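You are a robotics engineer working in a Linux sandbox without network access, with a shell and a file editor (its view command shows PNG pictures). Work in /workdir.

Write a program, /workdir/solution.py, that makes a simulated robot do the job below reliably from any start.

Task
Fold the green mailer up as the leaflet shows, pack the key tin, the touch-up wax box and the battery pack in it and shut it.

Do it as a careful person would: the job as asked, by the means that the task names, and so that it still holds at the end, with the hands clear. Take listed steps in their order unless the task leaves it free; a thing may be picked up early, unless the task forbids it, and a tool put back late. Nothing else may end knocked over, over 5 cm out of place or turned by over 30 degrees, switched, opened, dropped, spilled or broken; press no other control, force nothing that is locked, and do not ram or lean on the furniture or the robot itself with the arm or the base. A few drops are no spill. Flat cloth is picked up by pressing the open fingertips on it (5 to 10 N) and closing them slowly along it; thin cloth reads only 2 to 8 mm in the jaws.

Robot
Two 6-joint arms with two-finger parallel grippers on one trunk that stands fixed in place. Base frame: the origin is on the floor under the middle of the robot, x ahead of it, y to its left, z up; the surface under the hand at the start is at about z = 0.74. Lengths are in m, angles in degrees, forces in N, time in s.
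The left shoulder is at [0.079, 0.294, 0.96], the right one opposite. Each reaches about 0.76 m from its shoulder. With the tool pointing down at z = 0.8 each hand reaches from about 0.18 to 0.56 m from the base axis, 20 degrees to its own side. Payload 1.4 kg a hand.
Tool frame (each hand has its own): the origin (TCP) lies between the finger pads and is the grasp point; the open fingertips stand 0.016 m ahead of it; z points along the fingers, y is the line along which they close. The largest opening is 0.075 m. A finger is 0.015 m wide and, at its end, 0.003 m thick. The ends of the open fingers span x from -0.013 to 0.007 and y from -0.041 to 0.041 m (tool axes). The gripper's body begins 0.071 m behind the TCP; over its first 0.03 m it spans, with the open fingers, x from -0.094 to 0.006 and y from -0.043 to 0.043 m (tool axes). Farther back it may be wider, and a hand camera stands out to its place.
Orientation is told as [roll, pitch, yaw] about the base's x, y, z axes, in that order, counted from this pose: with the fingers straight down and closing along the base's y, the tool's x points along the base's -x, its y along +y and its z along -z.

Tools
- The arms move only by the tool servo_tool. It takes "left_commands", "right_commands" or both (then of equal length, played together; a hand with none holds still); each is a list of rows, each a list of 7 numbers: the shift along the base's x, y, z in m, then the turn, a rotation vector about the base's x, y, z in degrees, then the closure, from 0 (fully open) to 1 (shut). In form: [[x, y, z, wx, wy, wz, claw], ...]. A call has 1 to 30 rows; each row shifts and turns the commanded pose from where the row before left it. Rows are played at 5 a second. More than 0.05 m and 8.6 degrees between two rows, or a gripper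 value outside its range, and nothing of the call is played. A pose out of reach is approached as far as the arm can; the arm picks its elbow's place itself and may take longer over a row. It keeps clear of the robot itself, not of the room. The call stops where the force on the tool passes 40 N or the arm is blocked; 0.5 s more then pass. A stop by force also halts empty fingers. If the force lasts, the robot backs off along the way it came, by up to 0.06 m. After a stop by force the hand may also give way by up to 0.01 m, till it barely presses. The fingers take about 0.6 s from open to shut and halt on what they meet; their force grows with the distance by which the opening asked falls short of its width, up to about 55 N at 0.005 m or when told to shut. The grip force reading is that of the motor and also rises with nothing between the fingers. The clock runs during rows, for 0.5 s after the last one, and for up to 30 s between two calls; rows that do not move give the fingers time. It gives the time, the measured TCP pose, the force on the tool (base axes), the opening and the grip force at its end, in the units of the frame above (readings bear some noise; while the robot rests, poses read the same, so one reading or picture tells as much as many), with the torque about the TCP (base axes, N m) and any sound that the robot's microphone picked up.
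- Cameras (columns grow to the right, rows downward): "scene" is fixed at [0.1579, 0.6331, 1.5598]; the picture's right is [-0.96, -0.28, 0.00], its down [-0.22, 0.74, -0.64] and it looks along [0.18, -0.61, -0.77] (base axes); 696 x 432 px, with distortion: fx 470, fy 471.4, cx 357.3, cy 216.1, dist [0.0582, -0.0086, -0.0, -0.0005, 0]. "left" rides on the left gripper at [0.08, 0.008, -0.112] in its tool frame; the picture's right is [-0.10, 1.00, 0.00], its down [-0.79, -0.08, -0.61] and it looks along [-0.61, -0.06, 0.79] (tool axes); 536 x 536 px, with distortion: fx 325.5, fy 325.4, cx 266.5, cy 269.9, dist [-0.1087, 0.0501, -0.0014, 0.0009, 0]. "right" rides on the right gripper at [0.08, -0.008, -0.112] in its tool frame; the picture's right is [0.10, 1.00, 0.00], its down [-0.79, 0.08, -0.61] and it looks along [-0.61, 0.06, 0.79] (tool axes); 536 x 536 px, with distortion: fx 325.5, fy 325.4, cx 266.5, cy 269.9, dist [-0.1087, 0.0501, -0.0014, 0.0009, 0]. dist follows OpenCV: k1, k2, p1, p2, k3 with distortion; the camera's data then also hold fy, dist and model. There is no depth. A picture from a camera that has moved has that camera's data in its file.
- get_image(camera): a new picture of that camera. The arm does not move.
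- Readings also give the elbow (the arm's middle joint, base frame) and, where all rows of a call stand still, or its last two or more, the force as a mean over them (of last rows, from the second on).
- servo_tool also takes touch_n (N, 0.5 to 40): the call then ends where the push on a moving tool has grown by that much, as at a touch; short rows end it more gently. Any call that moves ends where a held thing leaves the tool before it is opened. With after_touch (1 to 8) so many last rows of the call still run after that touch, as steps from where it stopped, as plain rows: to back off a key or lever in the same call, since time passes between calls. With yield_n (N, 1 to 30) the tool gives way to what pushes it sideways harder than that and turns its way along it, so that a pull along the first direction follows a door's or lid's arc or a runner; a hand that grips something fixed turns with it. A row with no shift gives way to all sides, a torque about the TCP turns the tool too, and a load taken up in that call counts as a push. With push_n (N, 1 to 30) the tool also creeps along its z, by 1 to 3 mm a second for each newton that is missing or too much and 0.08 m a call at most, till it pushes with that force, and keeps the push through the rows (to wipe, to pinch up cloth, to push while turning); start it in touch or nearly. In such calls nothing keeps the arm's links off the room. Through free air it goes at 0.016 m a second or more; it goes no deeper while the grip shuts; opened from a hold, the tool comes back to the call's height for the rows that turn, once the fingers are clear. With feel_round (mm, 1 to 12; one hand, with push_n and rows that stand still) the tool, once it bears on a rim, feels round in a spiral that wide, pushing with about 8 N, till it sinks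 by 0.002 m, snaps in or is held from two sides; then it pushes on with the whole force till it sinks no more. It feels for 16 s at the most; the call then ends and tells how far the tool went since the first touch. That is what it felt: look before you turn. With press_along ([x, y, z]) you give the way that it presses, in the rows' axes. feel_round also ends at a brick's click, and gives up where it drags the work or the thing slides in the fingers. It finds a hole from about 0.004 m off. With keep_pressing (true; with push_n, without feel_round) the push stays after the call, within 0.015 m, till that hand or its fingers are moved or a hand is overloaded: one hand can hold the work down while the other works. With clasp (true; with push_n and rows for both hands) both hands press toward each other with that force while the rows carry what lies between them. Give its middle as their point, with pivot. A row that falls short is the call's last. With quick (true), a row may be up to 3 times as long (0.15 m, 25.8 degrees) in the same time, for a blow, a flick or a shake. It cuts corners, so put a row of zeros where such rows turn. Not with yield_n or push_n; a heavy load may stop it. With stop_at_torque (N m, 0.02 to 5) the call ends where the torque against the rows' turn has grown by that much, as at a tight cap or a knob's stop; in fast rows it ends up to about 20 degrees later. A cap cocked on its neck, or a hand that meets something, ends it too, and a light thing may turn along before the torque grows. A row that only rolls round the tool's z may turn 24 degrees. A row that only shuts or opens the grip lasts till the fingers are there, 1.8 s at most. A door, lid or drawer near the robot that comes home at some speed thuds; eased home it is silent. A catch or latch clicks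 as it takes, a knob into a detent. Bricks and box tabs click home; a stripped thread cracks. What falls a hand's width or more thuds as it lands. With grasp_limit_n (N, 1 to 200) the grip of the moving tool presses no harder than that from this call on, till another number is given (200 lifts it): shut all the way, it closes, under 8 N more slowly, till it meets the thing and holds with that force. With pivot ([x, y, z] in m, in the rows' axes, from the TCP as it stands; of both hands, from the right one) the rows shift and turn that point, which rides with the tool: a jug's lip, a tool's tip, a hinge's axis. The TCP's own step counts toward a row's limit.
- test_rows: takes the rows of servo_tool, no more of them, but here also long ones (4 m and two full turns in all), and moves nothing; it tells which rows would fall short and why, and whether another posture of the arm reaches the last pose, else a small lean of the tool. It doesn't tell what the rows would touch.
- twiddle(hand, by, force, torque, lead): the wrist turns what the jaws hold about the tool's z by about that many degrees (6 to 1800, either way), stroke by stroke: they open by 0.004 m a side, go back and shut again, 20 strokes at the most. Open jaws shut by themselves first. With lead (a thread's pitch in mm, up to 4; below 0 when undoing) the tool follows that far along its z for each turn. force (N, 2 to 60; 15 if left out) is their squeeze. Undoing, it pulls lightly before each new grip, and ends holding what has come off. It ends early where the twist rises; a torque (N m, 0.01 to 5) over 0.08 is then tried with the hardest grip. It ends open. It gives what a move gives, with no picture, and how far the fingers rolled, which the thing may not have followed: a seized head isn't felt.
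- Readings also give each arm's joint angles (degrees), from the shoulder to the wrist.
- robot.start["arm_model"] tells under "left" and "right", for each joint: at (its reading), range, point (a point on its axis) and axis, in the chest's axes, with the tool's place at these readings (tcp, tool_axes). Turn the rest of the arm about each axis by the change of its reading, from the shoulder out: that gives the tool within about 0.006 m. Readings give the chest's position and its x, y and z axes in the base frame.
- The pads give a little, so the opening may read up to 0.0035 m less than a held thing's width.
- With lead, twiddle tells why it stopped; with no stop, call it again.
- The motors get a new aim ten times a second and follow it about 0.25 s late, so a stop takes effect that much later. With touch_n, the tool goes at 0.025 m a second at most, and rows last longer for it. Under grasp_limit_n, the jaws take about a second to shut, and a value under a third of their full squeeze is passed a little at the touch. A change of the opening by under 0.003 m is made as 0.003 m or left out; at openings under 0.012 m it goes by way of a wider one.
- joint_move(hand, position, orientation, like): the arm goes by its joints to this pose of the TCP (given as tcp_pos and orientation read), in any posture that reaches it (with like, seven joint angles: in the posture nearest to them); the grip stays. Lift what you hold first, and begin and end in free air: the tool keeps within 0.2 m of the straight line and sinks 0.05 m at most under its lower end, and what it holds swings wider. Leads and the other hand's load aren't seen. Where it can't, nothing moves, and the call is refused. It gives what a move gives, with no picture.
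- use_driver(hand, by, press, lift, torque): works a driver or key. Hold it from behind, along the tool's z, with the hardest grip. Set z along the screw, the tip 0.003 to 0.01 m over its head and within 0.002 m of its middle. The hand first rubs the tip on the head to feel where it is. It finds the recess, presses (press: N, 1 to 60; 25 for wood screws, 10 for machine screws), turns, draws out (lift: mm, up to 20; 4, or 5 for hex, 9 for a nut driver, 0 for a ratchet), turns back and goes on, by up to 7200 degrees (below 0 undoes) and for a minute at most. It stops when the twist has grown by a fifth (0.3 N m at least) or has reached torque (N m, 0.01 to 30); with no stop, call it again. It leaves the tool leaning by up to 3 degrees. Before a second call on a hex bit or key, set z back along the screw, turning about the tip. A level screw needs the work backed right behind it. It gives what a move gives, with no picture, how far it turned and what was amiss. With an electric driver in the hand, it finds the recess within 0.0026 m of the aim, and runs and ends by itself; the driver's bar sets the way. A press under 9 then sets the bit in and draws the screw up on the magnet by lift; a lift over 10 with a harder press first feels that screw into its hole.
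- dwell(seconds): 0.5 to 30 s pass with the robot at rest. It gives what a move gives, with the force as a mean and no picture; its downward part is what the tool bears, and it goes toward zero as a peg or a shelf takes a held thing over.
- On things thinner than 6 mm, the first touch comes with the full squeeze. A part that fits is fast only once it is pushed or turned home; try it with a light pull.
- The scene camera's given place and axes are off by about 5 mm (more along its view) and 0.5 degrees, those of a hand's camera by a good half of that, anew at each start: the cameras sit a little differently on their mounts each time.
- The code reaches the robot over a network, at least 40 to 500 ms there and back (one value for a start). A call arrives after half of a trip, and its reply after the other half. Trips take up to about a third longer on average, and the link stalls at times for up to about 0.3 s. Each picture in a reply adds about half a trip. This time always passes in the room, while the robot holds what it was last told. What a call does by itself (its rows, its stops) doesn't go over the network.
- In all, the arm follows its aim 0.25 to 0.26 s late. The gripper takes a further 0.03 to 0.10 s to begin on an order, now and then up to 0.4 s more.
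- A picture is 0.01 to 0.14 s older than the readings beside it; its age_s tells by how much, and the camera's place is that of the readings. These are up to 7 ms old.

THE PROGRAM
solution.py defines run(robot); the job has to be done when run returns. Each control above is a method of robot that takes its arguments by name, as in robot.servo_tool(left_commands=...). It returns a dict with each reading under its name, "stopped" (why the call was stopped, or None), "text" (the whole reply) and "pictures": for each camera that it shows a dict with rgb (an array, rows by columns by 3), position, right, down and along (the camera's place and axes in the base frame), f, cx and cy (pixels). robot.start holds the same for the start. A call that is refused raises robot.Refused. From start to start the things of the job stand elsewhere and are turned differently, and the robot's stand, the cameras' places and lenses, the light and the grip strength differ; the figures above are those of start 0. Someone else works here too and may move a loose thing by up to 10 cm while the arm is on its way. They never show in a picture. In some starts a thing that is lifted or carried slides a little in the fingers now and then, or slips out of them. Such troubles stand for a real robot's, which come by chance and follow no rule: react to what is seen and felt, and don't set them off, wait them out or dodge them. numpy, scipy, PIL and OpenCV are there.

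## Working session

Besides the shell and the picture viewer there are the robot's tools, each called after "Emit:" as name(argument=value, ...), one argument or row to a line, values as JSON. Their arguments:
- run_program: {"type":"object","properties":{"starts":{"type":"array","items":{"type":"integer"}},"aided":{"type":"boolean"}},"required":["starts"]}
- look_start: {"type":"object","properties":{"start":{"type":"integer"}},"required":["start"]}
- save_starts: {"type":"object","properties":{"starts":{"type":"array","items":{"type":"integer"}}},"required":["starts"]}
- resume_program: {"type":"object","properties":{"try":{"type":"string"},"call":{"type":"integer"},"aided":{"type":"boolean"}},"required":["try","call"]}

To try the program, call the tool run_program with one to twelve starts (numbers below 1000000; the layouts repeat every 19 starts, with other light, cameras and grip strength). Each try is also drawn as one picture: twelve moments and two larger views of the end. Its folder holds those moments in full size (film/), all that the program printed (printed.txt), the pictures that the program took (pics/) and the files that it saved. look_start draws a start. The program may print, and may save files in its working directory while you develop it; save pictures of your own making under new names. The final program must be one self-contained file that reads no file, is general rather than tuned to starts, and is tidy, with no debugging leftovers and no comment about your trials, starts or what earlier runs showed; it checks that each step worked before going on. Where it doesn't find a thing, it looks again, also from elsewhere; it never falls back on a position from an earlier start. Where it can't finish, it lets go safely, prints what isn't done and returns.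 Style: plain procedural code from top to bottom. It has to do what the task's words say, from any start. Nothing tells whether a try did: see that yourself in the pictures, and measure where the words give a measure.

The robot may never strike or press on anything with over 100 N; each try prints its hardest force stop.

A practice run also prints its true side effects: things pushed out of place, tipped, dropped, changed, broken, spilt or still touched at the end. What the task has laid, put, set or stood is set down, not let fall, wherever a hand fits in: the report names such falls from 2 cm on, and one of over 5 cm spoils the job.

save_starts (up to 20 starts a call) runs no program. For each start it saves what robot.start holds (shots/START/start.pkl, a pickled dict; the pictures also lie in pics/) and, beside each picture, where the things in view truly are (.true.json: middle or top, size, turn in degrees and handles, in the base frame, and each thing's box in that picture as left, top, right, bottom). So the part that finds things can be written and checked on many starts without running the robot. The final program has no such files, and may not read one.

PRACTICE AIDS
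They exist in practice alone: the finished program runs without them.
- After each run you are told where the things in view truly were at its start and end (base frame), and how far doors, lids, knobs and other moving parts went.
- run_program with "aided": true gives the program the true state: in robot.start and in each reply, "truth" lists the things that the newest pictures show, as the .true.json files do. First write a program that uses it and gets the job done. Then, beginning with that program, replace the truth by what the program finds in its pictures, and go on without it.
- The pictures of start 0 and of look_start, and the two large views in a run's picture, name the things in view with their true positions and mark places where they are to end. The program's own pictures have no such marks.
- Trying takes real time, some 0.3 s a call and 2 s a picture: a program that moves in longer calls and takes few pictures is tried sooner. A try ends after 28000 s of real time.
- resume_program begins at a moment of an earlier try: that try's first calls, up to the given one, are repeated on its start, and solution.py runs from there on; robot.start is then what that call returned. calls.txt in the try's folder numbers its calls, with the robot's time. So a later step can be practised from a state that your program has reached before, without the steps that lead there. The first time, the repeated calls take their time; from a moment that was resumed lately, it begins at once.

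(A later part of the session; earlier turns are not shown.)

```bash
cd /workdir/src; cat c_vision.py d_motion.py
```

```text
# ---------------------------------------------------------------- seeing the mailer

def read_pose(reply, h):
    R = Rotation.from_euler("xyz", reply[h + "_orientation"], degrees=True).as_matrix() @ DOWN
    return np.array(reply[h + "_tcp_pos"]) * 1000, R


def make_shot(reply, name):
    """A picture with its camera's data, its green parts and the arms' readings."""
    data = reply["pictures"][name]
    rgb = cv2.GaussianBlur(data["rgb"].astype(np.float32), (0, 0), 0.8)
    excess = rgb[..., 1] - rgb[..., 0]
    green = np.clip((excess / (rgb[..., 1] + rgb[..., 0] + 8) - 0.02) / 0.09, 0, 1) * (rgb[..., 1] > 0.97 * rgb[..., 2])
    shot = SimpleNamespace(
        name=name, rgb=rgb, excess=excess, green=green.astype(np.float32), lens=data,
        place=np.array(data["position"]) * 1000, axes=np.array([data["right"], data["down"], data["along"]]).T,
        q={h: arm_angles(h, *read_pose(S.reply, h))[0] for h in HANDS},
        gap={h: S.reply[h + "_finger_gap"] * 1000 for h in HANDS})
    if name in HANDS:
        keep = sag_kept(name, shot.q[name])
        i = SAG[name]
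        S.x[i] *= keep
        S.cov[i, :] *= keep
        S.cov[:, i] *= keep
        S.cov[i, i] += (1 - keep ** 2) * SAG_SPREAD ** 2 + 0.08 ** 2
        S.seen_at[name] = shot.q[name]
    shot.clear = clear_view(shot)
    return shot


def take(name):
    return make_shot(S.robot.get_image(camera=name), name)


def sag_kept(h, q):
    return np.exp(-np.linalg.norm((q - S.seen_at[h]) * [1, 1, 1, 1, 1, 0.5]) / 70)


def joint_error(h, q, x=None):
    x = S.x if x is None else x
    return x[OFFSET[h]] + x[SAG[h]] * sag_kept(h, q)


def twists(points, axes):
    return np.hstack([np.cross(points, axes), axes]) * RAD


def camera_of(shot, x):
    """The camera's true place and axes, and how each unknown moves it (as a twist)."""
    place, axes, moves = shot.place, shot.axes, np.zeros((len(x), 6))
    if shot.name in HANDS:
        h, q = shot.name, shot.q[shot.name]
        p0, R0 = arm_pose(h, q)
        p1, R1, points, joint_axes = arm_chain(h, q + joint_error(h, q, x))
        place, axes = p1 + R1 @ R0.T @ (place - p0), R1 @ R0.T @ axes
        moves[OFFSET[h]] = twists(points, joint_axes)
        moves[SAG[h]] = moves[OFFSET[h]] * sag_kept(h, q)
    i = MOUNT[shot.name]
    place = place + axes @ x[i[3:]]
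    moves[i[:3]], moves[i[3:], :3] = twists(place, axes.T), axes.T
    return place, axes @ turn(x[i[:3]]), moves


def project(shot, camera, points):
    local = (points - camera[0]) @ camera[1]
    u, v = (local[..., k] / np.maximum(local[..., 2], 1) for k in (0, 1))
    k1, k2, p1, p2, k3 = shot.lens["dist"]
    r2 = np.minimum(u * u + v * v, 2.0)
    scale = 1 + r2 * (k1 + r2 * (k2 + r2 * k3))
    return np.stack([shot.lens["f"] * (u * scale + 2 * p1 * u * v + p2 * (r2 + 2 * u * u)) + shot.lens["cx"],
                     shot.lens["fy"] * (v * scale + 2 * p2 * u * v + p1 * (r2 + 2 * v * v)) + shot.lens["cy"]], -1)


def sample(image, pixels):
    pixels = np.clip(pixels, -9, 9999).astype(np.float32)
    flat = pixels.reshape(len(pixels), -1, 2)
    return cv2.remap(image, flat[..., 0], flat[..., 1], cv2.INTER_LINEAR).reshape(pixels.shape[:-1] + image.shape[2:])


def clear_view(shot):
    """1 where neither arm covers the picture."""
    camera = camera_of(shot, S.x)
    mask = np.ones(shot.green.shape, np.uint8)
    for h in HANDS:
        parts = arm_parts(h, shot.q[h] + joint_error(h, shot.q[h]), shot.gap[h])
        for part in parts[:4] if h == shot.name else parts:
            part = part[(part - camera[0]) @ camera[1][:, 2] > 25]
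            if len(part) > 2:
                cv2.fillConvexPoly(mask, cv2.convexHull(np.clip(project(shot, camera, part), -3e3, 3e3).astype(np.int32)), 0)
    return cv2.erode(mask, np.ones((11, 11), np.uint8), borderValue=0).astype(np.float32)


def visible_edges(shot, x, panels):
    """The outline marks of these panels at which the camera should see the green end: pixel, outward direction,
    panel, and how each unknown shifts them along that direction."""
    camera = camera_of(shot, x)
    frames = list(panel_frames(x).values())
    origins, axes = np.array([f[0] for f in frames]), np.array([f[1] for f in frames])
    folded = np.r_[True, x[3:19] > 40]
    use = np.flatnonzero(panels[MARK_PANEL] & folded[MARK_HINGE])
    panel, R, cut = MARK_PANEL[use], axes[MARK_PANEL[use]], MARK_HINGE[use] == 0
    points = origins[panel] + np.einsum("nij,nj->ni", R[:, :, :2], MARK_AT[use])
    out = np.einsum("nij,nj->ni", R[:, :, :2], MARK_OUT[use])
    rays = camera[0] - points
    distance = np.linalg.norm(rays, axis=1)
    facing = (rays * R[:, :, 2]).sum(1) / distance
    points = points + HALF_CARD * np.sign(facing)[:, None] * R[:, :, 2]
    pixels = project(shot, camera, points)
    good = (np.abs(facing) > 0.15) & (-rays @ camera[1][:, 2] > 40) & (cut | (facing < 0))
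    if good.any():
        good &= sample(shot.clear, pixels) > 0.9
    tan_edge = cut & ((rays * out).sum(1) * CARD * shot.lens["f"] / distance ** 2 > 1.3)
    beyond = points + out * (2.5 / np.maximum(np.abs(facing), 0.4))[:, None]
    for i, outline in enumerate(OUTLINES):
        b = (camera[0] - origins[i]) @ axes[i]
        for behind, a in enumerate(((points - origins[i]) @ axes[i], (beyond - origins[i]) @ axes[i])):
            share = a[:, 2] / (a[:, 2] - b[2] + 1e-9)
            hit = (share < 1) & (panel != i) & inside((a + (b - a) * share[:, None])[:, :2], outline, -1.5)
            good &= ~(hit & ~tan_edge) if behind else ~(hit & (share > 0))
    points, pixels, out, panel, normal = points[good], pixels[good], out[good], panel[good], R[good, :, 2]
    slopes = np.stack([project(shot, camera, points + 0.1 * e) - pixels for e in np.eye(3)], -1) * 10
    across = np.einsum("nij,nj->ni", slopes, np.cross(normal, out))[:, ::-1] * [1, -1]
    across *= (np.sign(np.einsum("ni,nij,nj->n", across, slopes, out)) / (np.linalg.norm(across, axis=1) + 1e-9))[:, None]
    g = np.einsum("ni,nij->nj", across, slopes)
    lines = np.hstack([g, np.cross(points, g)])
    J = -lines @ camera[2].T
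    J[:, :2] = g[:, :2]
    J[:, 2] = lines @ twists(origins[:1], axes[:1, :, 2])[0]
    for i, name in enumerate(NAMES[1:], 1):
        _, point, axis, _ = PANELS[name]
        hinge = twists(origins[i] + axes[i] @ vec(*point, 0), axes[i] @ vec(*axis, 0))
        J[:, ANGLE[name]] = lines @ hinge * CARRIES[i, panel]
    return pixels, across, panel, J


def edge_profile(shot, pixels, across, reach):
    """How much the picture looks like green ending, at each whole pixel from -reach to reach across the edges."""
    path = pixels[:, None] + across[:, None] * np.arange(-reach - 3, reach + 4)[:, None]
    green, excess, clear = sample(shot.green, path), sample(shot.excess, path), sample(shot.clear, path)
    drop = np.minimum(green[:, :-6], green[:, 1:-5]) - np.minimum(green[:, 4:-2], green[:, 5:-1])
    return np.maximum(drop, 0) * clear[:, 3:-3], excess[:, 2:-4] - excess[:, 4:-2]


def read_edges(shots, x, panels, reach):
    """The profiles of the edges in all the pictures, with their panels and how each unknown shifts them."""
    parts = []
    for shot in shots:
        pixels, across, panel, J = visible_edges(shot, x, panels)
        if len(J):
            parts.append((*edge_profile(shot, pixels, across, reach), panel, J))
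    empty = np.zeros((0, 2 * reach + 1))
    return [np.concatenate(part) for part in zip((empty, empty, np.zeros(0, int), np.zeros((0, len(x)))), *parts)]


def search_edges(shots, panels, reach=70):
    """The best start for a fit among all estimates that the present uncertainty allows."""
    profile, _, _, J = read_edges(shots, S.x, panels, reach)
    if len(J) < 8:
        return S.x
    values, vectors = np.linalg.eigh(S.cov)
    root = vectors * np.sqrt(np.maximum(values, 0))
    _, sizes, ways = np.linalg.svd(J @ root, full_matrices=False)
    root = root @ ways[:max(1, (sizes > 0.15 * np.sqrt(len(J))).sum())].T
    shifts = J @ root
    width = np.median(np.linalg.norm(shifts, axis=1))
    tries, rng = np.zeros((1, root.shape[1])), np.random.default_rng(0)
    for spread in (1.2, 0.6, 0.35, 0.2, 0.12, 0.07, 0.04):
        blur = max(1.0, 0.35 * spread * width)
        score = np.minimum(ndimage.gaussian_filter1d(profile, blur, axis=1) * max(1, 0.6 * blur), 1)
        score[:, [0, -1]] = 0
        tries = np.vstack([tries, tries[rng.integers(len(tries), size=1500)] + rng.normal(0, spread, (1500, root.shape[1]))])
        at = np.clip(np.rint(tries @ shifts.T).astype(int) + reach, 0, 2 * reach)
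        total = score[np.arange(len(J)), at].sum(1) - 0.8 * (tries ** 2).sum(1)
        tries = tries[np.argsort(-total)[:25]]
    return S.x + root @ tries[0]


def fit_edges(shots, panels, x):
    """Fits the estimate to the edges of these panels, beginning at x. Gives it with its covariance, how many marks
    of each panel were found and were to be seen, and its merit."""
    prior, fit = np.linalg.inv(S.cov + 1e-9 * np.eye(len(x))), None
    for reach in (9, 6, 4, 3):
        profile, slope, panel, J = read_edges(shots, x, panels, reach)
        if len(J) < 8:
            return SimpleNamespace(x=S.x.copy(), cov=S.cov, found=np.zeros(len(NAMES)), shown=np.zeros(len(NAMES)), merit=0)
        rows, steps = np.arange(len(J)), np.arange(-reach, reach + 1)
        k = np.clip((slope * (profile > 0.45) * np.exp(-0.7 * (steps / reach) ** 2)).argmax(1), 1, 2 * reach - 1)
        before, peak, after = slope[rows, k - 1], slope[rows, k], slope[rows, k + 1]
        found = (profile[rows, k] > 0.45) & (peak >= np.maximum(before, after)) & (peak > 2)
        miss = steps[k] + (after - before) / (2 * np.maximum(2 * peak - before - after, 1e-3)) * found
        step = np.zeros(len(x))
        for _ in range(4):
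            weight = found / (1 + ((miss - J @ step) / (0.35 * reach)) ** 2) / 1.6 ** 2
            information = prior + J.T @ (J * weight[:, None])
            step = np.linalg.solve(information, J.T @ (weight * miss) - prior @ (x - S.x))
        x = x + step
    found &= np.abs(miss - J @ step) < 2
    return SimpleNamespace(x=x, cov=np.linalg.inv(information), found=np.bincount(panel, found, len(NAMES)),
                           shown=np.bincount(panel, None, len(NAMES)),
                           merit=(found - 0.25).sum() - 0.6 * (x - S.x) @ prior @ (x - S.x))


def scan_hinge(shots, x, name, panels):
    """Sets a hinge in x to the angle at which the pictures show most of the edges that it carries."""
    i, carried = ANGLE[name], panels & CARRIES[NAMES.index(name)]
    spread, scores = np.sqrt(S.cov[i, i]), []
    values = np.arange(max(S.x[i] - 3 * spread, -35), min(S.x[i] + 3 * spread, 125), 2.0)
    for x[i] in values:
        scores.append((read_edges(shots, x, carried, 2)[0].max(1) - 0.35).sum() - 1.2 * ((x[i] - S.x[i]) / spread) ** 2)
    x[i] = values[np.argmax(scores)] if scores else S.x[i]


def fit_all(shots):
    """Fits of the whole mailer: one made at once, and one hinge by hinge from the parts that are known best."""
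    whole = np.ones(len(NAMES), bool)
    unsure = [i for i in range(1, len(NAMES)) if S.cov[2 + i, 2 + i] > 3 ** 2]
    starts = [search_edges(shots, whole)]
    if unsure:
        sure = ~CARRIES[unsure].any(0)
        starts.append(fit_edges(shots, sure, search_edges(shots, sure)).x)
        for k, i in enumerate(unsure):
            scan_hinge(shots, starts[1], NAMES[i], ~CARRIES[unsure[k + 1:]].any(0))
    return [fit_edges(shots, whole, x) for x in starts]


def track(shots, enough):
    """Brings the estimate up to date with pictures, also where the mailer has moved more than it should have.
    Tells whether a great enough share of the edges was found; the estimate stays as it was otherwise."""
    cov, fits = S.cov, []
    for shift, yaw, doubt in ((0, 0, 0), (10, 3, 5), (35, 8, 14)):
        S.cov = cov.copy()
        may_have_moved(shift, yaw)
        fits += [(fit.merit * (1 - doubt / 60) - doubt, fit) for fit in fit_all(shots)]
        best = max(fits, key=lambda entry: entry[0])[1]
        if best.found.sum() > (0.6 if shift else 0.72) * (best.shown.sum() + 9):
            break
    S.found, S.shown = best.found, best.shown
    seen = (S.found.sum() + 10) / (S.shown.sum() + 20) > enough
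    S.x, S.cov = (best.x, best.cov) if seen else (S.x, cov)
    return seen


def look(name):
    return track([take(name)], 0.33)


def confirm(h):
    """Looks with a hand that is about to touch the mailer."""
    before = S.x[PLACE].copy()
    if not look(h) or np.linalg.norm(S.x[:2] - before[:2]) > 35:
        raise Trouble("the mailer is not where it was")


def correct(J, miss, spread):
    gain = S.cov @ J.T @ np.linalg.inv(J @ S.cov @ J.T + np.eye(len(miss)) * spread ** 2)
    S.x, S.cov = S.x + gain @ miss, S.cov - gain @ J @ S.cov


# ---------------------------------------------------------------- moving

STIFFNESS = vec(5200, 5200, 4000, 330, 300, 170)


def begin(robot):
    S.robot, S.reply = robot, robot.start
    S.aim = {h: read_pose(robot.start, h) for h in HANDS}
    S.gap = {h: OPENING for h in HANDS}
    S.clicks, S.carried = 0, None
    begin_estimate()


def pad(sign, gap):
    """The end of one finger's pad, in the tool's frame."""
    return vec(0, sign * gap / 2, 16)


def at(point, R, tip=TIP):
    """The TCP pose that puts a point of the tool at a point of the mailer's frame."""
    origin, axes = mailer_frame()
    return origin + axes @ (np.asarray(point, float) - R @ tip), axes @ R


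def pushing(h, point, R, force, tip=TIP):
    """The pose to ask of the soft joints, so that the tool stands at the point and pushes with this force."""
    p, R = at(point, R, tip)
    q, spare = arm_angles(h, p, R)
    if spare < -3:
        raise Trouble("a place is out of the %s hand's reach" % h)
    _, _, points, axes = arm_chain(h, q)
    return arm_pose(h, q + np.cross(axes, p + R @ tip - points) @ mailer_frame()[1] @ force / STIFFNESS)


def true_pose(h):
    q = arm_angles(h, *read_pose(S.reply, h))[0]
    return arm_pose(h, q + joint_error(h, q))


def tip_place(h, tip=TIP):
    """Where a point of the tool is, in the mailer's frame."""
    p, R = true_pose(h)
    return in_mailer_frame(p + R @ tip)


def aim_for(h, pose):
    q = arm_angles(h, *pose)[0]
    q, spare = arm_angles(h, *arm_pose(h, q - joint_error(h, q)))
    if spare < 0.5 or arm_angles(h, *pose)[1] < -3:
        raise Trouble("a place is out of the %s hand's reach" % h)
    return arm_pose(h, q)


def ease(h, pose, gap=OPENING):
    """How far a pose is from the end of the arm's range, and from the plate on the robot's chest."""
    q, spare = arm_angles(h, *pose)
    points = np.vstack(arm_parts(h, q, gap)[:5])
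    plate = np.hypot(np.maximum(points[:, 0] - 165, 0), np.maximum(np.abs(points[:, 2] - 822) - 23, 0)).min()
    return min(spare, plate - 22)


def leaned(h, pose, tip=TIP):
    """The pose with the tool leaning about its tip, as far as the arm needs to reach there with ease."""
    p, R = pose
    point = p + R @ tip
    axis = unit(np.cross(point - [60, 300 * SIDE[h], 0], [0, 0, 1]))
    for lean in range(0, 70, 3):
        tilted = turn(axis * lean) @ R
        if arm_angles(h, point - tilted @ tip, tilted)[1] > 9:
            return point - tilted @ tip, tilted
    return pose


def line(h, poses, step=30.0):
    """Rows along straight lines through the poses. A pose may carry the jaws' gap as a third item."""
    rows = [(*S.aim[h], S.gap[h])]
    for pose in poses:
        rows += steps(rows[-1], (*aim_for(h, pose[:2]), pose[2] if len(pose) > 2 else rows[-1][2]), step)
    return rows[1:]


def arc(h, poses, gap=None):
    """Rows along which all joints turn evenly from pose to pose. The jaws shut at once, but open late."""
    angles, path = [arm_angles(h, *pose)[0] for pose in [S.aim[h]] + [aim_for(h, pose) for pose in poses]], []
    for q0, q1 in zip(angles, angles[1:]):
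        fine = [arm_pose(h, q0 + (q1 - q0) * k / 8) for k in range(9)]
        count = int(8 * max(max(np.linalg.norm(a[0] - b[0]) / 40, np.linalg.norm(turn_of(a[1] @ b[1].T)) / 8)
                            for a, b in zip(fine, fine[1:]))) + 1
        path += [arm_pose(h, q0 + (q1 - q0) * k / count) for k in range(1, count + 1)]
    gap = S.gap[h] if gap is None else gap
    return [(*pose, gap if 2 * k >= len(path) else min(gap, S.gap[h])) for k, pose in enumerate(path, 1)]


def clearances(h, rows):
    """About how far the hand and the arm are from the standing parts of the mailer, in each row."""
    card, room = card_points(S.x, 12), []
    card = card[card[:, 2] > TABLE + 12]
    for p, R, gap in rows:
        hulls = [ConvexHull(part).equations for part in arm_parts(h, arm_angles(h, p, R)[0], gap)[:7]]
        room.append(min((card @ faces[:, :3].T + faces[:, 3]).max(1).min(initial=99) for faces in hulls))
    return np.array(room)


def free_way(h, pose, gap=None):
    """Rows through free air to the pose, by a detour where the direct way would come too near the mailer."""
    ways = []
    for detour in ([], [rest_pose(h)], [far_pose(h)]):
        rows = arc(h, detour + [pose], gap)
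        nearness = np.maximum(12 - clearances(h, rows), 0).sum()
        ways.append((len(rows) + 1.5 * nearness, rows))
        if not nearness:
            break
    return min(ways, key=lambda way: way[0])[1]


def steps(start, end, step=45.0, swivel=8.0):
    """Rows along the straight line between two poses with their gaps."""
    (p0, R0, gap0), (p1, R1, gap1) = start, end
    w = turn_of(R1 @ R0.T)
    count = int(max(np.linalg.norm(p1 - p0) / step, np.linalg.norm(w) / swivel)) + 1
    return [(p0 + (p1 - p0) * k, turn(w * k) @ R0, gap0 + (gap1 - gap0) * k) for k in np.arange(1, count + 1) / count]


def play(paths, **options):
    """Plays rows for one hand or both. Tells whether all of them were played. Card that slips between the
    jaws stops a call like a lost thing; unless a thing is carried, the rows then go on."""
    while any(paths.values()):
        count, commands = min(30, max(len(rows) for rows in paths.values())), {}
        for h, rows in paths.items():
            commands[h + "_commands"] = []
            for p1, R1, gap in (rows + [rows[-1]] * count)[:count]:
                p0, R0 = S.aim[h]
                row = [*(p1 - p0) / 1000, *turn_of(R1 @ R0.T), np.clip(1 - gap / OPENING, 0, 1)]
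                commands[h + "_commands"].append([float(value) for value in row])
                S.aim[h], S.gap[h] = (p1, R1), gap
        S.reply = S.robot.servo_tool(**commands, **options)
        stop = S.reply["stopped"] or ""
        S.clicks += str(S.reply.get("heard")).count("click")
        if stop or any("out of reach" in key for key in S.reply):
            for h in HANDS if "force" in stop else paths:
                S.aim[h] = read_pose(S.reply, h)
            if "left the tool" not in stop or S.carried:
                return False
            row = re.search(r"row (\d+)", stop)
            done = int(row.group(1)) - 1 if row else count - 1
            paths = {h: rows[min(done, len(rows) - 1):] for h, rows in paths.items()}
            paths = {h: steps((*S.aim[h], rows[0][2]), rows[0]) + rows[1:] for h, rows in paths.items()}
        elif all(len(rows) <= count for rows in paths.values()):
            break
        else:
            paths = {h: rows[min(count, len(rows) - 1):] for h, rows in paths.items()}
    return True


def move(paths, **options):
    if not play(paths, **options):
        raise Trouble("a hand was stopped on its way")


def glide(h, poses, step=30.0):
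    move({h: line(h, poses, step)})


def push(h, poses, step):
    """Like glide, where a stop by force is no harm. Tells whether the hand got to the end."""
    return play({h: line(h, poses, step)})


def travel(poses, gap=None):
    """Moves through free air. A hand that ends far from its aim has had its aim reset by a stop, and goes on."""
    done = play({h: free_way(h, pose, gap) for h, pose in poses.items()})
    if not done or any(np.linalg.norm(read_pose(S.reply, h)[0] - S.aim[h][0]) > 9 for h in poses):
        S.aim.update({h: read_pose(S.reply, h) for h in poses})
        move({h: free_way(h, pose, gap) for h, pose in poses.items()})


def swing(h, pose, gap=None):
    travel({h: pose}, gap)


def set_gap(h, gap, **options):
    play({h: [(*S.aim[h], gap)]}, **options)


def sided(h, R):
    """A pose of the left hand, as it is for the left hand or mirrored for the right one."""
    mirror = np.diag([1.0, SIDE[h], 1.0])
    return mirror @ R @ mirror


def far_pose(h):
    """A pose in which the arm leaves the scene camera a free view."""
    return (vec(225, 530, 990), rz(25) @ DOWN) if h == "left" else (vec(290, -420, 960), rz(10) @ DOWN)


def rest_pose(h):
    """A pose above the mailer from which the hand's camera sees all of it."""
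    place = vec(np.clip(S.x[0] - 45, 300, 400), np.clip(S.x[1], -100, 100) + 125 * SIDE[h], 990)
    return place, sided(h, rz(-30) @ ry(-15) @ DOWN)
```

```bash
cd /workdir/src; cat e_find.py
```

```text
# ---------------------------------------------------------------- finding the mailer, the hands and the things

def placed(points, places):
    """The points of a body that lies on the table, for each of these places (x, y and yaw)."""
    c, s = np.cos(places[:, 2:] * RAD), np.sin(places[:, 2:] * RAD)
    x, y, z = np.moveaxis(points, -1, 0)
    return np.stack([places[:, :1] + c * x - s * y, places[:, 1:2] + s * x + c * y, TABLE + z + 0 * c], -1)


def shown_at(shots, images, points):
    """Sums over the pictures of the values at the points, and of how well the points are in view."""
    total = cover = 0
    for shot, image in zip(shots, images):
        camera = camera_of(shot, S.x)
        rays, pixels = points - camera[0], project(shot, camera, points)
        clear = sample(shot.clear, pixels) * (rays @ camera[1][:, 2] > 0.6 * np.linalg.norm(rays, axis=-1))
        total, cover = total + sample(image, pixels) * clear, cover + clear
    return total, cover


def best_place(score, middle, spread, count):
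    """Searches ever more narrowly for the place with the highest score."""
    rng = np.random.default_rng(0)
    tries = middle + rng.uniform(-1, 1, (count, 3)) * spread
    for step in (12, 7, 4, 2, 1, 0):
        scores = score(tries)
        best = tries[np.argsort(-scores)[:12]]
        tries = np.vstack([best, best[rng.integers(12, size=250)] + rng.normal(0, step, (250, 3))])
    return best[0], scores.max()


def match_mailer(shots, middle, spread):
    """The place at which the mailer, folded as it is, covers the most green, and how well it does."""
    points = in_mailer_frame(card_points(S.x, 27))

    def score(places):
        total, cover = shown_at(shots, [2 * shot.green - 1 for shot in shots], placed(points, places))
        return (total / np.maximum(cover, 1)).mean(1)

    return best_place(score, middle, spread, 8000)


def side_view(h, x, y):
    return leaned(h, (vec(x, y * SIDE[h], 950), sided(h, rz(-25) @ ry(-10) @ DOWN)))


def wide_views():
    """Ever more pictures of the table: the scene with the arms out of the way, then from the hands."""
    travel({h: far_pose(h) for h in HANDS}, OPENING)
    S.views = shots = [take("scene")]
    yield shots
    for x, y in ((430, 260), (560, 220), (330, 120)):
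        travel({h: side_view(h, x, y) for h in HANDS})
        shots += [take(h) for h in HANDS]
        yield shots


def find_mailer(middle, spread):
    for shots in wide_views():
        S.x[PLACE], share = match_mailer(shots, middle, spread)
        may_have_moved(12, 4)
        if share > 0.6 and track(shots[:1] + shots[1:][-2:], 0.45):
            return
    raise Trouble("the mailer was not found")


def look_from_above():
    travel({h: rest_pose(h) for h in HANDS}, OPENING)
    return track([take(h) for h in HANDS], 0.45)


def survey(*unsure):
    """Looks at the mailer with both hands, and searches for it if it isn't where it should be.
    The hinges that are named may stand at any angle."""
    may_have_moved(3, 1)
    may_have_bent(2, *NAMES[1:])
    may_have_bent(40, *unsure)
    if not look_from_above():
        find_mailer(S.x[PLACE].copy(), vec(150, 150, 50))
        may_have_bent(40, *unsure)
        look_from_above()


def find_fingertips(shot):
    """Corrects the camera's place on its mount from where the open fingertips show against the green card."""
    h = shot.name
    p, R = arm_pose(h, shot.q[h] + joint_error(h, shot.q[h]))
    camera, rows, misses = camera_of(shot, S.x), [], []
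    for s in (1, -1):
        tip = p + R @ [6, s * (shot.gap[h] / 2 + 2), 16]
        pixel = project(shot, camera, tip)
        along = unit(pixel - project(shot, camera, tip - R @ [0, 5 * s * 0.3, 5]))
        a, b = np.meshgrid(np.arange(-26, 18, 0.25), np.arange(-22, 22, 0.25), indexing="ij")
        window = pixel + a[..., None] * along + b[..., None] * vec(along[1], -along[0])
        excess = sample(shot.excess, window)
        card = np.median(excess[-20:])
        labels = ndimage.label(excess < (card + np.percentile(excess[:40], 10)) / 2)[0]
        finger = labels == np.argmax(np.bincount(labels[0], minlength=2)[1:]) + 1
        if np.median(sample(shot.green, window)[-20:]) < 0.8 or not finger.any() or a[finger].max() > 16:
            return False
        seen = window[finger & (a > a[finger].max() - 2)].mean(0)
        slopes = np.stack([project(shot, camera, tip + 0.1 * e) - pixel for e in np.eye(3)], -1) * 10
        J = np.zeros((2, len(S.x)))
        J[:, MOUNT[h]] = -np.hstack([slopes, np.cross(tip, slopes)]) @ camera[2][MOUNT[h]].T
        rows.append(J)
        misses.append(seen - pixel)
    correct(np.vstack(rows), np.concatenate(misses), 0.7)
    return True


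def learn_arm(h):
    """Looks at the flat blank from several postures, which shows the errors of the arm's readings."""
    s = SIDE[h]
    middle = vec(np.clip(S.x[0], 300, 390), S.x[1], TABLE)
    for shift, R in (((20, 80, 170), rz(-30) @ ry(-5)), ((0, 80, 120), rz(-80) @ ry(-5)),
                     ((30, 60, 130), rz(-50) @ ry(5) @ rx(-20)), ((10, 60, 100), rz(-50) @ ry(-20) @ rx(15)),
                     ((40, 30, 100), rz(10))):
        swing(h, leaned(h, (middle + vec(*shift) * [1, s, 1], sided(h, R @ DOWN))), OPENING)
        look(h)
    for x in (0, 15, 30):
        swing(h, leaned(h, (vec(np.clip(S.x[0], 285, 420) + x, S.x[1], TABLE + 60), sided(h, rz(-20) @ ry(-8) @ DOWN))))
        shot = take(h)
        found = find_fingertips(shot)
        track([shot], 0.33)
        if found:
            break
    swing(h, far_pose(h))


def table_margin(points, corners=None):
    """How far points lie within the table's near and right edges."""
    corners = S.table if corners is None else corners
    dx, dy, yaw = points[..., 0] - corners[..., 0], points[..., 1] - corners[..., 1], corners[..., 2] * RAD
    return np.minimum(dx * np.cos(yaw) + dy * np.sin(yaw), dy * np.cos(yaw) - dx * np.sin(yaw))


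def find_table(shots):
    """Finds the table's near right corner and its turn: the top is light, and the floor round it is dark."""
    points = block(np.arange(100, 700, 12.0), np.arange(-600, 400, 12.0), (TABLE,))
    x, y, _ = in_mailer_frame(points).T
    total = cover = 0
    for shot in shots:
        (light, seen), (green, _) = (shown_at([shot], [image], points) for image in (shot.rgb[..., 0], shot.green))
        bare = (x > 0) & (np.abs(y) < 300) & (seen > 0.9) & (green < 0.1)
        if bare.sum() > 50:
            top = np.clip(6 * (light / np.percentile(light[bare], 70) - 0.5), -1, 1)
            total, cover = total + np.where(green > 0.5, 1, top) * (seen > 0.9), cover + (seen > 0.9)
    votes = total / np.maximum(cover, 1) - 0.1
    S.table = best_place(lambda corners: np.clip(table_margin(points, corners[:, None]) / 12, -0.5, 0.5) @ votes,
                         vec(200, -380, 0), vec(200, 200, 28), 2500)[0]
    return points, votes


def thing_colours(shot):
    """How much more red, and how much more yellow, each pixel is than the table."""
    logs = np.log(shot.rgb + 14)
    tints = np.stack([logs[..., 0] - logs[..., 1], logs[..., 1] - logs[..., 2]], -1)
    table = (shot.clear > 0) & (shot.green < 0.2) & (shot.rgb[..., 1] > 50) & (shot.rgb[..., 1] < 235)
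    a, b = np.moveaxis(tints - (np.median(tints[table], axis=0) if table.any() else 0), -1, 0)
    maps = {"red": np.clip((a - b - 0.06) / 0.11, 0, 1) * (a > -0.12),
            "yellow": np.clip((b - np.abs(a) - 0.06) / 0.14, 0, 1) * (1 - shot.green)}
    return {colour: ndimage.grey_closing(image.astype(np.float32), 7 if shot.name in HANDS else 3) for colour, image in maps.items()}


def match_outline(shots, images, size, near):
    """The place near this one at which a block of this size covers the colour best, and how well it does.
    Its sides count for much, since glare can hide the colour of its top."""
    half, share = vec(*size[:2]) / 2, np.linspace(-0.85, 0.85, 6)
    out = np.repeat([[1, 0], [-1, 0], [0, 1], [0, -1]], len(share), 0)
    edge = out + np.abs(out[:, ::-1]) * np.tile(share, 4)[:, None]
    rim, length = edge * half, np.abs(out[:, ::-1]) @ half

    def score(places):
        sums = np.zeros((3, 2, len(places)))
        for shot, image in zip(shots, images):
            eye = camera_of(shot, S.x)[0] - placed(np.c_[rim, 0 * length], places)
            yaw = np.arctan2(out[:, 1], out[:, 0]) + places[:, 2:] * RAD
            facing = (np.cos(yaw) * eye[..., 0] + np.sin(yaw) * eye[..., 1]) / np.linalg.norm(eye, axis=-1)
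            side, top = np.clip(4 * facing - 0.5, 0, 1) * length / 20, size[2] + 0 * facing
            for part, ring, height, weight in (
                    (0, rim, top / 4, side), (0, rim, top * 0.7, side), (1, rim / 2, top, 1), (1, rim - 2.5 * out, top, 1),
                    (2, rim + 3 * out, top * (facing < 0), 1), (2, rim + 9 * out, top * (facing < 0), 1)):
                points = placed(np.dstack([np.broadcast_to(ring, (*yaw.shape, 2)), height]), places)
                sums[part] += (np.array(shown_at([shot], [image], points)) * weight).sum(2)
        sides, top, around = sums[:, 0] / np.maximum(sums[:, 1], [[6], [36], [24]])
        sides = np.where(sums[0, 1] < 6, np.maximum(sides, top), sides)
        return 0.45 * sides + 0.55 * top - 1.5 * around

    return best_place(score, vec(*near, 0), vec(16, 16, 90), 700)


def spot_thing(shots, thing, middle, reach, enough):
    """Looks round the middle for the thing's colour, and takes the patch that has its outline rather than that
    of another thing. Tells whether there is one."""
    images = [thing_colours(shot)[thing.colour] for shot in shots]
    xs, ys = (np.arange(m - reach, m + reach + 1, 5.0) for m in middle[:2])
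    grid = np.stack([*np.meshgrid(xs, ys, indexing="ij"), np.full((len(xs), len(ys)), TABLE + 10)], -1)
    total, cover = shown_at(shots, images, grid)
    colour = total / np.maximum(cover, 1)
    patches = ndimage.gaussian_filter(colour, 2.5) - ndimage.gaussian_filter(colour, 7)
    patches *= (patches == ndimage.maximum_filter(patches, 7)) & (np.abs(grid[..., 0] - 480) < 320) & (np.abs(grid[..., 1]) < 480)
    best = enough
    for i in np.argsort(-patches.ravel())[:min(4, (patches > 0.08).sum())]:
        fits = [(*match_outline(shots, images, size, grid.reshape(-1, 3)[i, :2]), size, other)
                for other in S.things if other.colour == thing.colour for size in other.ways_to_lie]
        place, score, size, which = max(fits, key=lambda fit: fit[1] - 0.004 * fit[2][2])
        note(thing, fits)
        if which is thing and score > best:
            best, thing.place, thing.size = score, place, size
    return best > enough


def find_things(things):
    for shots in wide_views():
        things = [thing for thing in things if not spot_thing(shots, thing, vec(450, 0), 480, 0.62)]
        if not things:
            return
    raise Trouble("the %s was not found" % things[0].name)
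```

```bash
cd /workdir/src; cat f_fold.py
```

```text
# ---------------------------------------------------------------- folding

PALM = vec(6, 0, -71)


def spot(h, x, y, z):
    """A point for the left hand, as it is for the left hand or mirrored for the right one."""
    return vec(x, y * SIDE[h], z)


def slide(h, points, R, tip=TIP, step=30.0):
    glide(h, [at(point, R, tip) for point in points], step)


def hover(h, point, R):
    """Brings the shut fingers over a point of the mailer. Gives the tool axes, leaned as far as the arm needs."""
    R = mailer_frame()[1].T @ leaned(h, at(point, R))[1]
    swing(h, at(point + vec(-30, 0, 95), R), 0)
    return R


def press(h, point, R, force):
    point = vec(*point[:2], CARD + 3)
    glide(h, [at(point + vec(-14, 0, 37), R), at(point + 9 * UP, R)]
          + [pushing(h, point, R, -UP * force * k) for k in (0, 0.15, 0.4, 0.7, 1)], 20)
    say(h)
    if tip_place(h)[2] > 22:
        raise Trouble("the %s hand could not press the mailer down" % h)
    may_have_moved(3, 1)


def hold(h, point, R, force=22.0):
    """Presses the mailer onto the table with the shut fingers."""
    R = hover(h, point, R)
    confirm(h)
    press(h, point, R, force)
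    return R


def ease_off(h, *shifts):
    """Takes the push off the tool and moves it on by these shifts in the mailer's frame."""
    p, R = true_pose(h)
    glide(h, [(p, R)] + [(p + mailer_frame()[1] @ shift, R) for shift in shifts], 20)


def back_out(h, distance=90.0):
    p, R = true_pose(h)
    glide(h, [(p + 2 * UP, R), (p + 10 * UP - distance * R[:, 2], R)], 25)


def slide_blank(goal):
    """Slides the flat blank to the goal under the fingers of both hands."""
    start = S.x[PLACE].copy()
    points = {h: spot(h, np.clip(365 - (start[0] + goal[0]) / 2, -40, 95), 74, CARD + 3) for h in HANDS}
    axes = {h: hold(h, points[h], upright(h, 10, 14), 13) for h in HANDS}
    poses = {h: [] for h in HANDS}
    for k in np.linspace(0, 1, 9)[:-1]:
        S.x[PLACE] = start + (goal - start) * k
        before = {h: at(points[h], axes[h])[0] for h in HANDS}
        S.x[PLACE] = start + (goal - start) * (k + 0.125)
        for h in HANDS:
            way = mailer_frame()[1].T @ unit(at(points[h], axes[h])[0] - before[h])
            poses[h].append(pushing(h, points[h], axes[h], 4 * way - 13 * UP))
    move({h: line(h, poses[h], 60) for h in HANDS})
    say('left'); say('right')
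    move({h: line(h, [true_pose(h), (true_pose(h)[0] + 70 * UP, true_pose(h)[1])]) for h in HANDS})
    may_have_moved(15, 5)


def pry(h, edge, out, length, R, finger, top, preload=25.0, gap=46.0):
    """Presses one pad against the edge of a flat panel and carries the edge up by friction, which leaves the
    panel standing open a little."""
    tip = pad(finger, gap)
    swing(h, at(edge + 8 * out + 60 * UP, R, tip), gap)
    slide(h, [edge + 8 * out + 14 * UP], R, tip)
    may_have_moved(1.5, 0.5)
    confirm(h)
    slide(h, [edge + 5 * out + 5 * UP, edge + 5 * out - 4 * UP], R, tip, 5)
    say(h, tip)
    slide(h, [edge + out * (5 - (preload + 5) * k / 6) + UP * (k / 2 - 4) for k in range(1, 7)], R, tip)
    say(h, tip)
    path = [edge - out * preload + UP * z for z in np.arange(-0.3, 3.5, 0.7)]
    path += [edge + out * (length * (np.cos(a * RAD) - 1) - preload) + UP * length * np.sin(a * RAD)
             for a in np.linspace(6, top, 13)]
    slide(h, path, R, tip)
    say(h, tip); peek(h)
    ease_off(h, 0.6 * length * out - 0.1 * length * UP, 0.6 * length * out + 30 * UP)
    may_have_moved(5, 2)


def raise_handle(h):
    """Bends up the inner wall of one side, while the other hand holds the blank next to it."""
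    swing(h, far_pose(h))
    hold(OTHER[h], spot(h, 16, 118, 0), sided(h, ry(-5) @ rx(40) @ DOWN), 15)
    pry(h, spot(h, 0, 229.6, 0), spot(h, 0, 1, 0), 65, sided(h, rx(-16) @ DOWN), SIDE[h], 65)
    expect(h + " top", 2, 2)
    expect(h + " inner", 31, 4)
    back_out(OTHER[h])


def take_handle(h):
    """Stands the inner wall upright between the jaws and grips it."""
    R, outer = sided(h, rx(-25) @ DOWN), pad(SIDE[h], OPENING)
    end = on_panel(h + " inner", spot(h, 0, 229.6, 0))
    start = spot(h, 22, abs(end[1]) + 12, 0)
    swing(h, at(start + 80 * UP, R, outer), OPENING)
    slide(h, [start + 8 * UP], R, outer)
    glide(h, [(*at(spot(h, 22, y, z), R, pad(SIDE[h], gap)), gap) for y, z, gap in ((202, 9, 50), (178, 15, 10))], 8)
    set_gap(h, 0, grasp_limit_n=200)
    expect(h + " top", 20, 12)
    expect(h + " inner", 45, 12)


def tilted(point, tilt, pivot=-122.0):
    """A point of the blank, when the blank is tilted up about a line across it."""
    return vec(pivot, 0, 0) + ry(-tilt) @ (point - vec(pivot, 0, 0))


def handle_pose(h, tilt, slope=65):
    """The hand's pose on the handle, for a tilt of the blank and a slope of the handle."""
    R = sided(h, rx(slope - 90) @ DOWN)
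    return at(tilted(spot(h, 22, 166.5, 3) - 16 * R[:, 2], tilt), ry(-tilt) @ R)


def move_by_handle(h, goal, tilt):
    """Slides the mailer to the goal by the gripped wall and tilts its far end up on the way."""
    start, poses = S.x[PLACE].copy(), []
    for k in np.linspace(0.1, 1, 10):
        S.x[PLACE] = start + (goal - start) * k
        poses.append(handle_pose(h, tilt * k))
    glide(h, poses, 12)


def drop_handle(h, tilt):
    p, R = handle_pose(h, tilt, 45)
    glide(h, [(p, R), (p, R, 20), (p - 15 * R[:, 2], R, 40), (p - 80 * R[:, 2], R)], 12)
    expect(h + " top", 2, 2)
    expect(h + " inner", 32, 3)


def lid_axes(h, point, slope):
    """Tool axes with which the flat side of the shut fingers lies under the lid."""
    spin = max(min(slope - 90, 0), -np.interp(point[2], (55, 115), (5, 65)))
    yaw, aside = np.interp(abs(point[1]), (90, 180), (5, 22)), np.interp(slope, (90, 122, 145), (75, 58, 34))
    return sided(h, rz(yaw) @ rx(-aside) @ DOWN @ rz(spin))


def lid_pose(h, point, slope):
    return at(point, lid_axes(h, point, slope))


def polar(h, hinge, slope, radius, y):
    """A point at this slope and distance from a hinge across the blank."""
    return spot(h, hinge + radius * np.cos(slope * RAD), y, HALF_CARD + radius * np.sin(slope * RAD))


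def across(h, back, aside):
    """Tool axes with the jaws closing along the mailer's x, leaning toward the robot and to the hand's side."""
    return sided(h, ry(-back) @ rx(-aside) @ rz(-90) @ DOWN)


def prop_lid(h, goal):
    """Brings the blank to the goal and leaves it tilted, with its lid on the other hand's fingers."""
    o = OTHER[h]
    take_handle(h)
    move_by_handle(h, goal, 32)
    say(h); peek(h)
    if S.reply[h + "_finger_gap"] < 0.001:
        raise Trouble("the side wall is not held")
    swing(o, lid_pose(o, spot(o, 140, 182, 100), 90), 0)
    glide(o, [lid_pose(o, spot(o, x, y, z), 28) for x, y, z in ((142, 175, 72), (148, 68, 72), (135, 68, 115), (128, 68, 140))], 15)
    say(o); peek('scene')
    drop_handle(h, 32)
    peek('scene')


def crease_front(h):
    """Holds the front wall down while the other hand lifts all the rest."""
    o = OTHER[h]
    point = spot(h, -92, 30, 0)
    press(h, point, hover(h, point, across(h, 14, 12)), 22)
    peek(h, 'scene')
    glide(o, [lid_pose(o, polar(o, -59, a, 235, 68), a + 10) for a in range(36, 85, 6)], 15)
    say(o); peek('scene')
    glide(o, [lid_pose(o, polar(o, -59, a, 235, 68), a + 10) for a in range(78, 29, -6)], 20)
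    back_out(h, 80)
    peek('scene')


def crease_moment(angle, rest=0.0):
    """What the crease of the front or back wall takes to be bent to an angle from where it rests, in N mm.
    Far over, the ears bear on the side walls and add to it."""
    return 10.5 * np.clip(angle - rest, 0, 20 + 0.38 * (angle - 20)) + np.interp(angle, (138, 150), (0, 250))


def press_base(h):
    """Presses the tilted base flat, which bends the back wall up over the other hand's fingers."""
    point = spot(h, -16, 45, 0)
    press(h, point, hover(h, point, across(h, 24, 20)), 22)
    may_have_moved(10, 3)
    expect("back", 52, 6)
    expect("front", 36, 4)
    expect("lid", 6, 4)
    expect(OTHER[h] + " wing", 10, 6)


def slope_of(h, hinge, tip=TIP):
    x, _, z = tip_place(h, tip)
    return np.arctan2(z - 7, x - hinge) / RAD


def sweep_lid(h, first, most, last):
    """Pushes the lid over the base from behind, and lets it come back. Far over, the fingers slide down
    to the back wall, which spares the lid's crease."""
    def pose(a, moment):
        radius = np.interp(a, (60, 105, 122, 138), (135, 120, 90, 52))
        point = polar(h, 59, a + np.interp(a, (118, 138), (3, -6)), radius, 60)
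        way = ry(-a) @ vec(-np.interp(a, (110, 125, 139, 147), (0, 0.6, 0.6, 0.3)), 0, 1)
        return pushing(h, point, lid_axes(h, point, a), way * moment / radius)

    done = push(h, [pose(a, crease_moment(a, first - 10)) for a in np.arange(most, first, -4)[::-1]], 14)
    say(h, tag=f'{slope_of(h, 59):.0f}'); peek('scene')
    if done and most > 140 and slope_of(h, 59) < most - 2:
        push(h, [pose(most, crease_moment(most) + 250)], 4)
        say(h, tag=f'{slope_of(h, 59):.0f}'); peek('scene')
    glide(h, [pose(a, 0.6 * crease_moment(a, 0.62 * (most - 20))) for a in np.arange(last, most, 7)[::-1]], 20)


def press_handle(h):
    R = sided(h, rx(-25) @ DOWN)
    glide(h, [pushing(h, spot(h, 22, 166.5, 3) - 16 * R[:, 2], R, -UP * force) for force in (0, 8, 16, 24)], 12)


def start_back(h, goal):
    """Bends the back wall half way up, and leaves the other hand's fingers behind the lid."""
    prop_lid(h, goal + [8, 6 * SIDE[h], 2 * SIDE[h]])
    crease_front(h)
    press_base(h)
    sweep_lid(OTHER[h], angle("back"), 102, 42)
    expect("back", 51, 6)
    expect("lid", 2, 3)
    back_out(h, 80)
    may_have_moved(3, 1)
    look(h)


def fold_back(h, goal, most):
    """Sweeps the lid far over the base with the other hand, so that the back wall springs back to upright."""
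    o = OTHER[h]
    if angle("back") < 38:
        start_back(h, goal)
    else:
        behind = max(angle("back") - 20, 27)
        swing(o, lid_pose(o, polar(o, 59, behind, 135, 195), 90), 0)
        glide(o, [lid_pose(o, polar(o, 59, behind, 135, 60), behind)], 18)
    take_handle(h)
    press_handle(h)
    say(h); peek(h)
    sweep_lid(o, min(angle("back"), 60), most, 66)
    expect("back", 80, 5)
    expect("lid", 4, 6)
    expect(o + " wing", 3, 4)
    for side in HANDS:
        expect(side + " back ear", -12, 5)
    glide(o, [lid_pose(o, polar(o, 59, 62, 135, 195), 90)], 18)
    swing(o, far_pose(o))
    drop_handle(h, 0)
    may_have_moved(8, 3)


def fold_front(h, most):
    """Sweeps the front wall far over the base, so that it springs back to upright."""
    o, start, R, tip = OTHER[h], angle("front"), across(h, 20, 33), pad(-SIDE[h], 30)

    def pose(a, moment, away=0.0):
        radius = np.interp(a, (70, 160), (53, 47))
        point = polar(h, -59, 180 - a, radius, 45) if a > 70 else polar(h, -59, 180 - a, 63, 48) + 10 * R[:, 2]
        normal = vec(np.sin(a * RAD), 0, np.cos(a * RAD))
        return pushing(h, point - normal * HALF_CARD - vec(away, 0, 0), R, normal * moment / radius, tip)

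    hold(o, spot(o, 25, 55, 0), across(o, 16, 30), 25)
    p, axes = pose(start, 0, 14)
    swing(h, (p + 60 * UP, axes), 30)
    look(h)
    push(h, [pose(start, 0, 14)] + [pose(a, crease_moment(a, start)) for a in np.linspace(start, most, 21)], 12)
    expect("front", 80, 5)
    may_have_bent(4, "back")
    for side in HANDS:
        expect(side + " front ear", -20, 5)
    say(h, tip, f'{180 - slope_of(h, -59, tip):.0f}'); peek(h)
    p, axes = pose(72, 0, 6)
    glide(h, [pose(a, 0.6 * crease_moment(a, 90)) for a in np.linspace(most - 10, 80, 8)] + [(p, axes), (p + 60 * UP, axes)], 14)
    may_have_moved(8, 3)
    back_out(o)


def front_grip(h, above=0.0):
    return at(on_panel("front", spot(h, -101 - above, 42, 0)), across(h, np.clip(90 - angle("front"), 5, 22), 25))


def shift_box(goal):
    """Slides the box to the goal by its standing front wall."""
    h = "left" if ease("left", front_grip("left")) > min(ease("right", front_grip("right")), 12) else "right"
    swing(h, front_grip(h, 75), 40)
    confirm(h)
    glide(h, [front_grip(h, 45), front_grip(h)], 20)
    set_gap(h, 0, grasp_limit_n=40)
    start, poses = S.x[PLACE].copy(), []
    for k in np.linspace(0, 1, 6):
        S.x[PLACE] = start + (goal - start) * k
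        poses.append(front_grip(h))
    glide(h, poses, 12)
    say(h)
    let_go(h, 36, 70)
    may_have_moved(6, 2)


def upright(h, back=25.0, aside=0.0):
    """Tool axes with the jaws closing along the mailer's y, leaning away from the lid and to the hand's side."""
    return sided(h, rx(-aside) @ ry(-back) @ DOWN)


def fold_ears(h, most, enough):
    """Sweeps the two ears of one side far in, so that they spring back to about square. The finger's height
    keeps the wall short of upright meanwhile, or the ear would dig into the card below it."""
    for wall, s, back, aside in (("front", -1, 10, 36), ("back", 1, 20, 51)):
        ear = "%s %s ear" % (h, wall)
        if angle(ear) >= enough:
            continue

        def pose(e, force, slope, radius=45.0, away=0.0):
            angles = {ear: e, wall: slope}
            point, behind = (on_panel(ear, spot(h, s * 89, 95.1 + radius, -d - away), angles) for d in (7, 8))
            R = across(h, back, np.interp(e, (60, 115), (aside, 33)))
            return pushing(h, vec(*point[:2], max(point[2], 29)), R, (point - behind) * force)

        start, slope = min(angle(ear), 0), angle(wall)
        p, axes = pose(start, 0, slope, 75, 19 + 7 * s)
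        swing(h, (p + 50 * UP, axes), 0)
        confirm(h)
        glide(h, [pose(start, 0, slope, 75, 19 + 7 * s), pose(start, 0, slope, 46, 18 + 5 * s)], 14)
        glide(h, [pose(e, np.interp(e - start, (0, 25), (0, 4)), np.interp(e, (20, 80), (87, 80)))
                  for e in np.linspace(start, most, 15)], 12)
        say(h); peek(h)
        expect(ear, 75, 6)
        expect(wall, 73 - 5 * s, 6)
        p, axes = pose(62, 0, 84, 44, 6)
        glide(h, [pose(e, np.interp(e, (80, most), (0, 3)), 86) for e in np.linspace(most - 12, 72, 6)]
              + [(p, axes), (p + spot(h, -15, 20, 70), axes)], 14)
        may_have_moved(3, 1)
        peek(h)


def press_ear(h, wall):
    """Grips an ear and presses it down, which stands its wall upright."""
    s, ear = 1 if wall == "back" else -1, "%s %s ear" % (h, wall)

    def pose(slope, force, e=86, back=0.0):
        R, angles = upright(h, 29 + s * (slope - 70) / 2, 4), {wall: slope, ear: e}
        return pushing(h, on_panel(ear, spot(h, s * 88, 139, 0), angles) - back * R[:, 2], R, -UP * force)

    start = angle(wall)
    glide(h, [(*pose(start, 0, 78, 55), 36), pose(start, 0, 78, 25), pose(start, 0, 80)], 20)
    set_gap(h, 0, grasp_limit_n=30)
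    glide(h, [pose(a, force) for a, force in zip(np.linspace(start, 92, 5), (0, 3, 6, 9, 11))], 8)
    say(h); peek(h)


def let_go(h, gap=36.0, distance=50.0):
    p, R = true_pose(h)
    glide(h, [(p, R), (p, R, gap), (p, R), (p + distance * UP, R)], 25)


def roll_pose(h, y, z, roll, gap, inward=0.0, up=0.0):
    R = upright(h, np.interp(y, (100, 180), (42, 24)), roll)
    return (*pushing(h, spot(h, 24, y, z), R, spot(h, 0, -inward, up), pad(-SIDE[h], gap)), gap)


def raise_side(h):
    """Raises a side wall from under its outer crease and turns its inner half loosely over the ears."""
    swing(h, roll_pose(h, 245, 75, 45, 0)[:2], 0)
    look(h)
    glide(h, [roll_pose(h, y, z, 45, 0) for y, z in ((243, 12), (190, 9), (178, 11))], 14)
    glide(h, [roll_pose(h, *row) for row in (
        (170, 30, 45, 0, 1, 1), (157, 51, 42, 0, 1, 1), (143, 67, 40, 20, 1, 1),
        (112, 86, 40, 60), (85, 98, 40, 75), (61, 99, 39, 75), (55, 84, 31, 62), (53, 66, 16, 54), (53, 58, 8, 50))], 8)


def lock_side(h):
    """Pinches the two halves of a side wall together and presses their ridge down with the gripper's palm,
    till the tabs click into their slots."""
    S.clicks = 0
    glide(h, [roll_pose(h, *row) for row in ((55, 48, 0, 46), (62, 38, 0, 39), (74, 31, 0, 28), (82, 28, 0, 22))], 5)
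    say(h); peek(h)
    set_gap(h, 0, grasp_limit_n=200)
    say(h); peek(h)
    set_gap(h, 0, grasp_limit_n=7)
    for force in (0, 14, 24, 31, 37, 43, 49):
        if (S.clicks > 1 and force > 24) or not push(h, [pushing(h, spot(h, -39, 95.5, 66), upright(h, 46), -UP * force, PALM)], 6):
            break
        say(h, PALM); peek(h)
    for name in ("outer", "top", "inner", "front ear", "back ear"):
        expect(h + " " + name, 90, 0.5)
    for wall in ("front", "back"):
        expect(wall, 87.5, 1)
    may_have_moved(4, 2)


def side_grip(h, force=0.0, above=0.0):
    return pushing(h, spot(h, 5, 95, 26 + above), upright(h, 28), -UP * force)


def hold_side(h):
    """Grips a locked side wall and presses it down."""
    swing(h, side_grip(h, above=80), 40)
    confirm(h)
    glide(h, [side_grip(h, above=55), side_grip(h)], 20)
    set_gap(h, 0, grasp_limit_n=40)
    glide(h, [side_grip(h, force) for force in (6, 14)], 10)


def roll_side(h):
    """Rolls a side wall over its ears and locks it. For the first side the other hand stands the end walls
    upright by their other ears; for the second the first side does."""
    o = OTHER[h]
    first = angle(o + " outer") < 80
    if first:
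        hold(o, spot(o, 0, 40, 0), upright(o, 25, 5))
    else:
        hold_side(o)
    raise_side(h)
    say(h); peek(h)
    if first:
        back_out(o, 100)
        press_ear(o, "front")
        let_go(o)
        press_ear(o, "back")
    lock_side(h)
    let_go(o, 36, 70)
    let_go(h, 36, 70)
```

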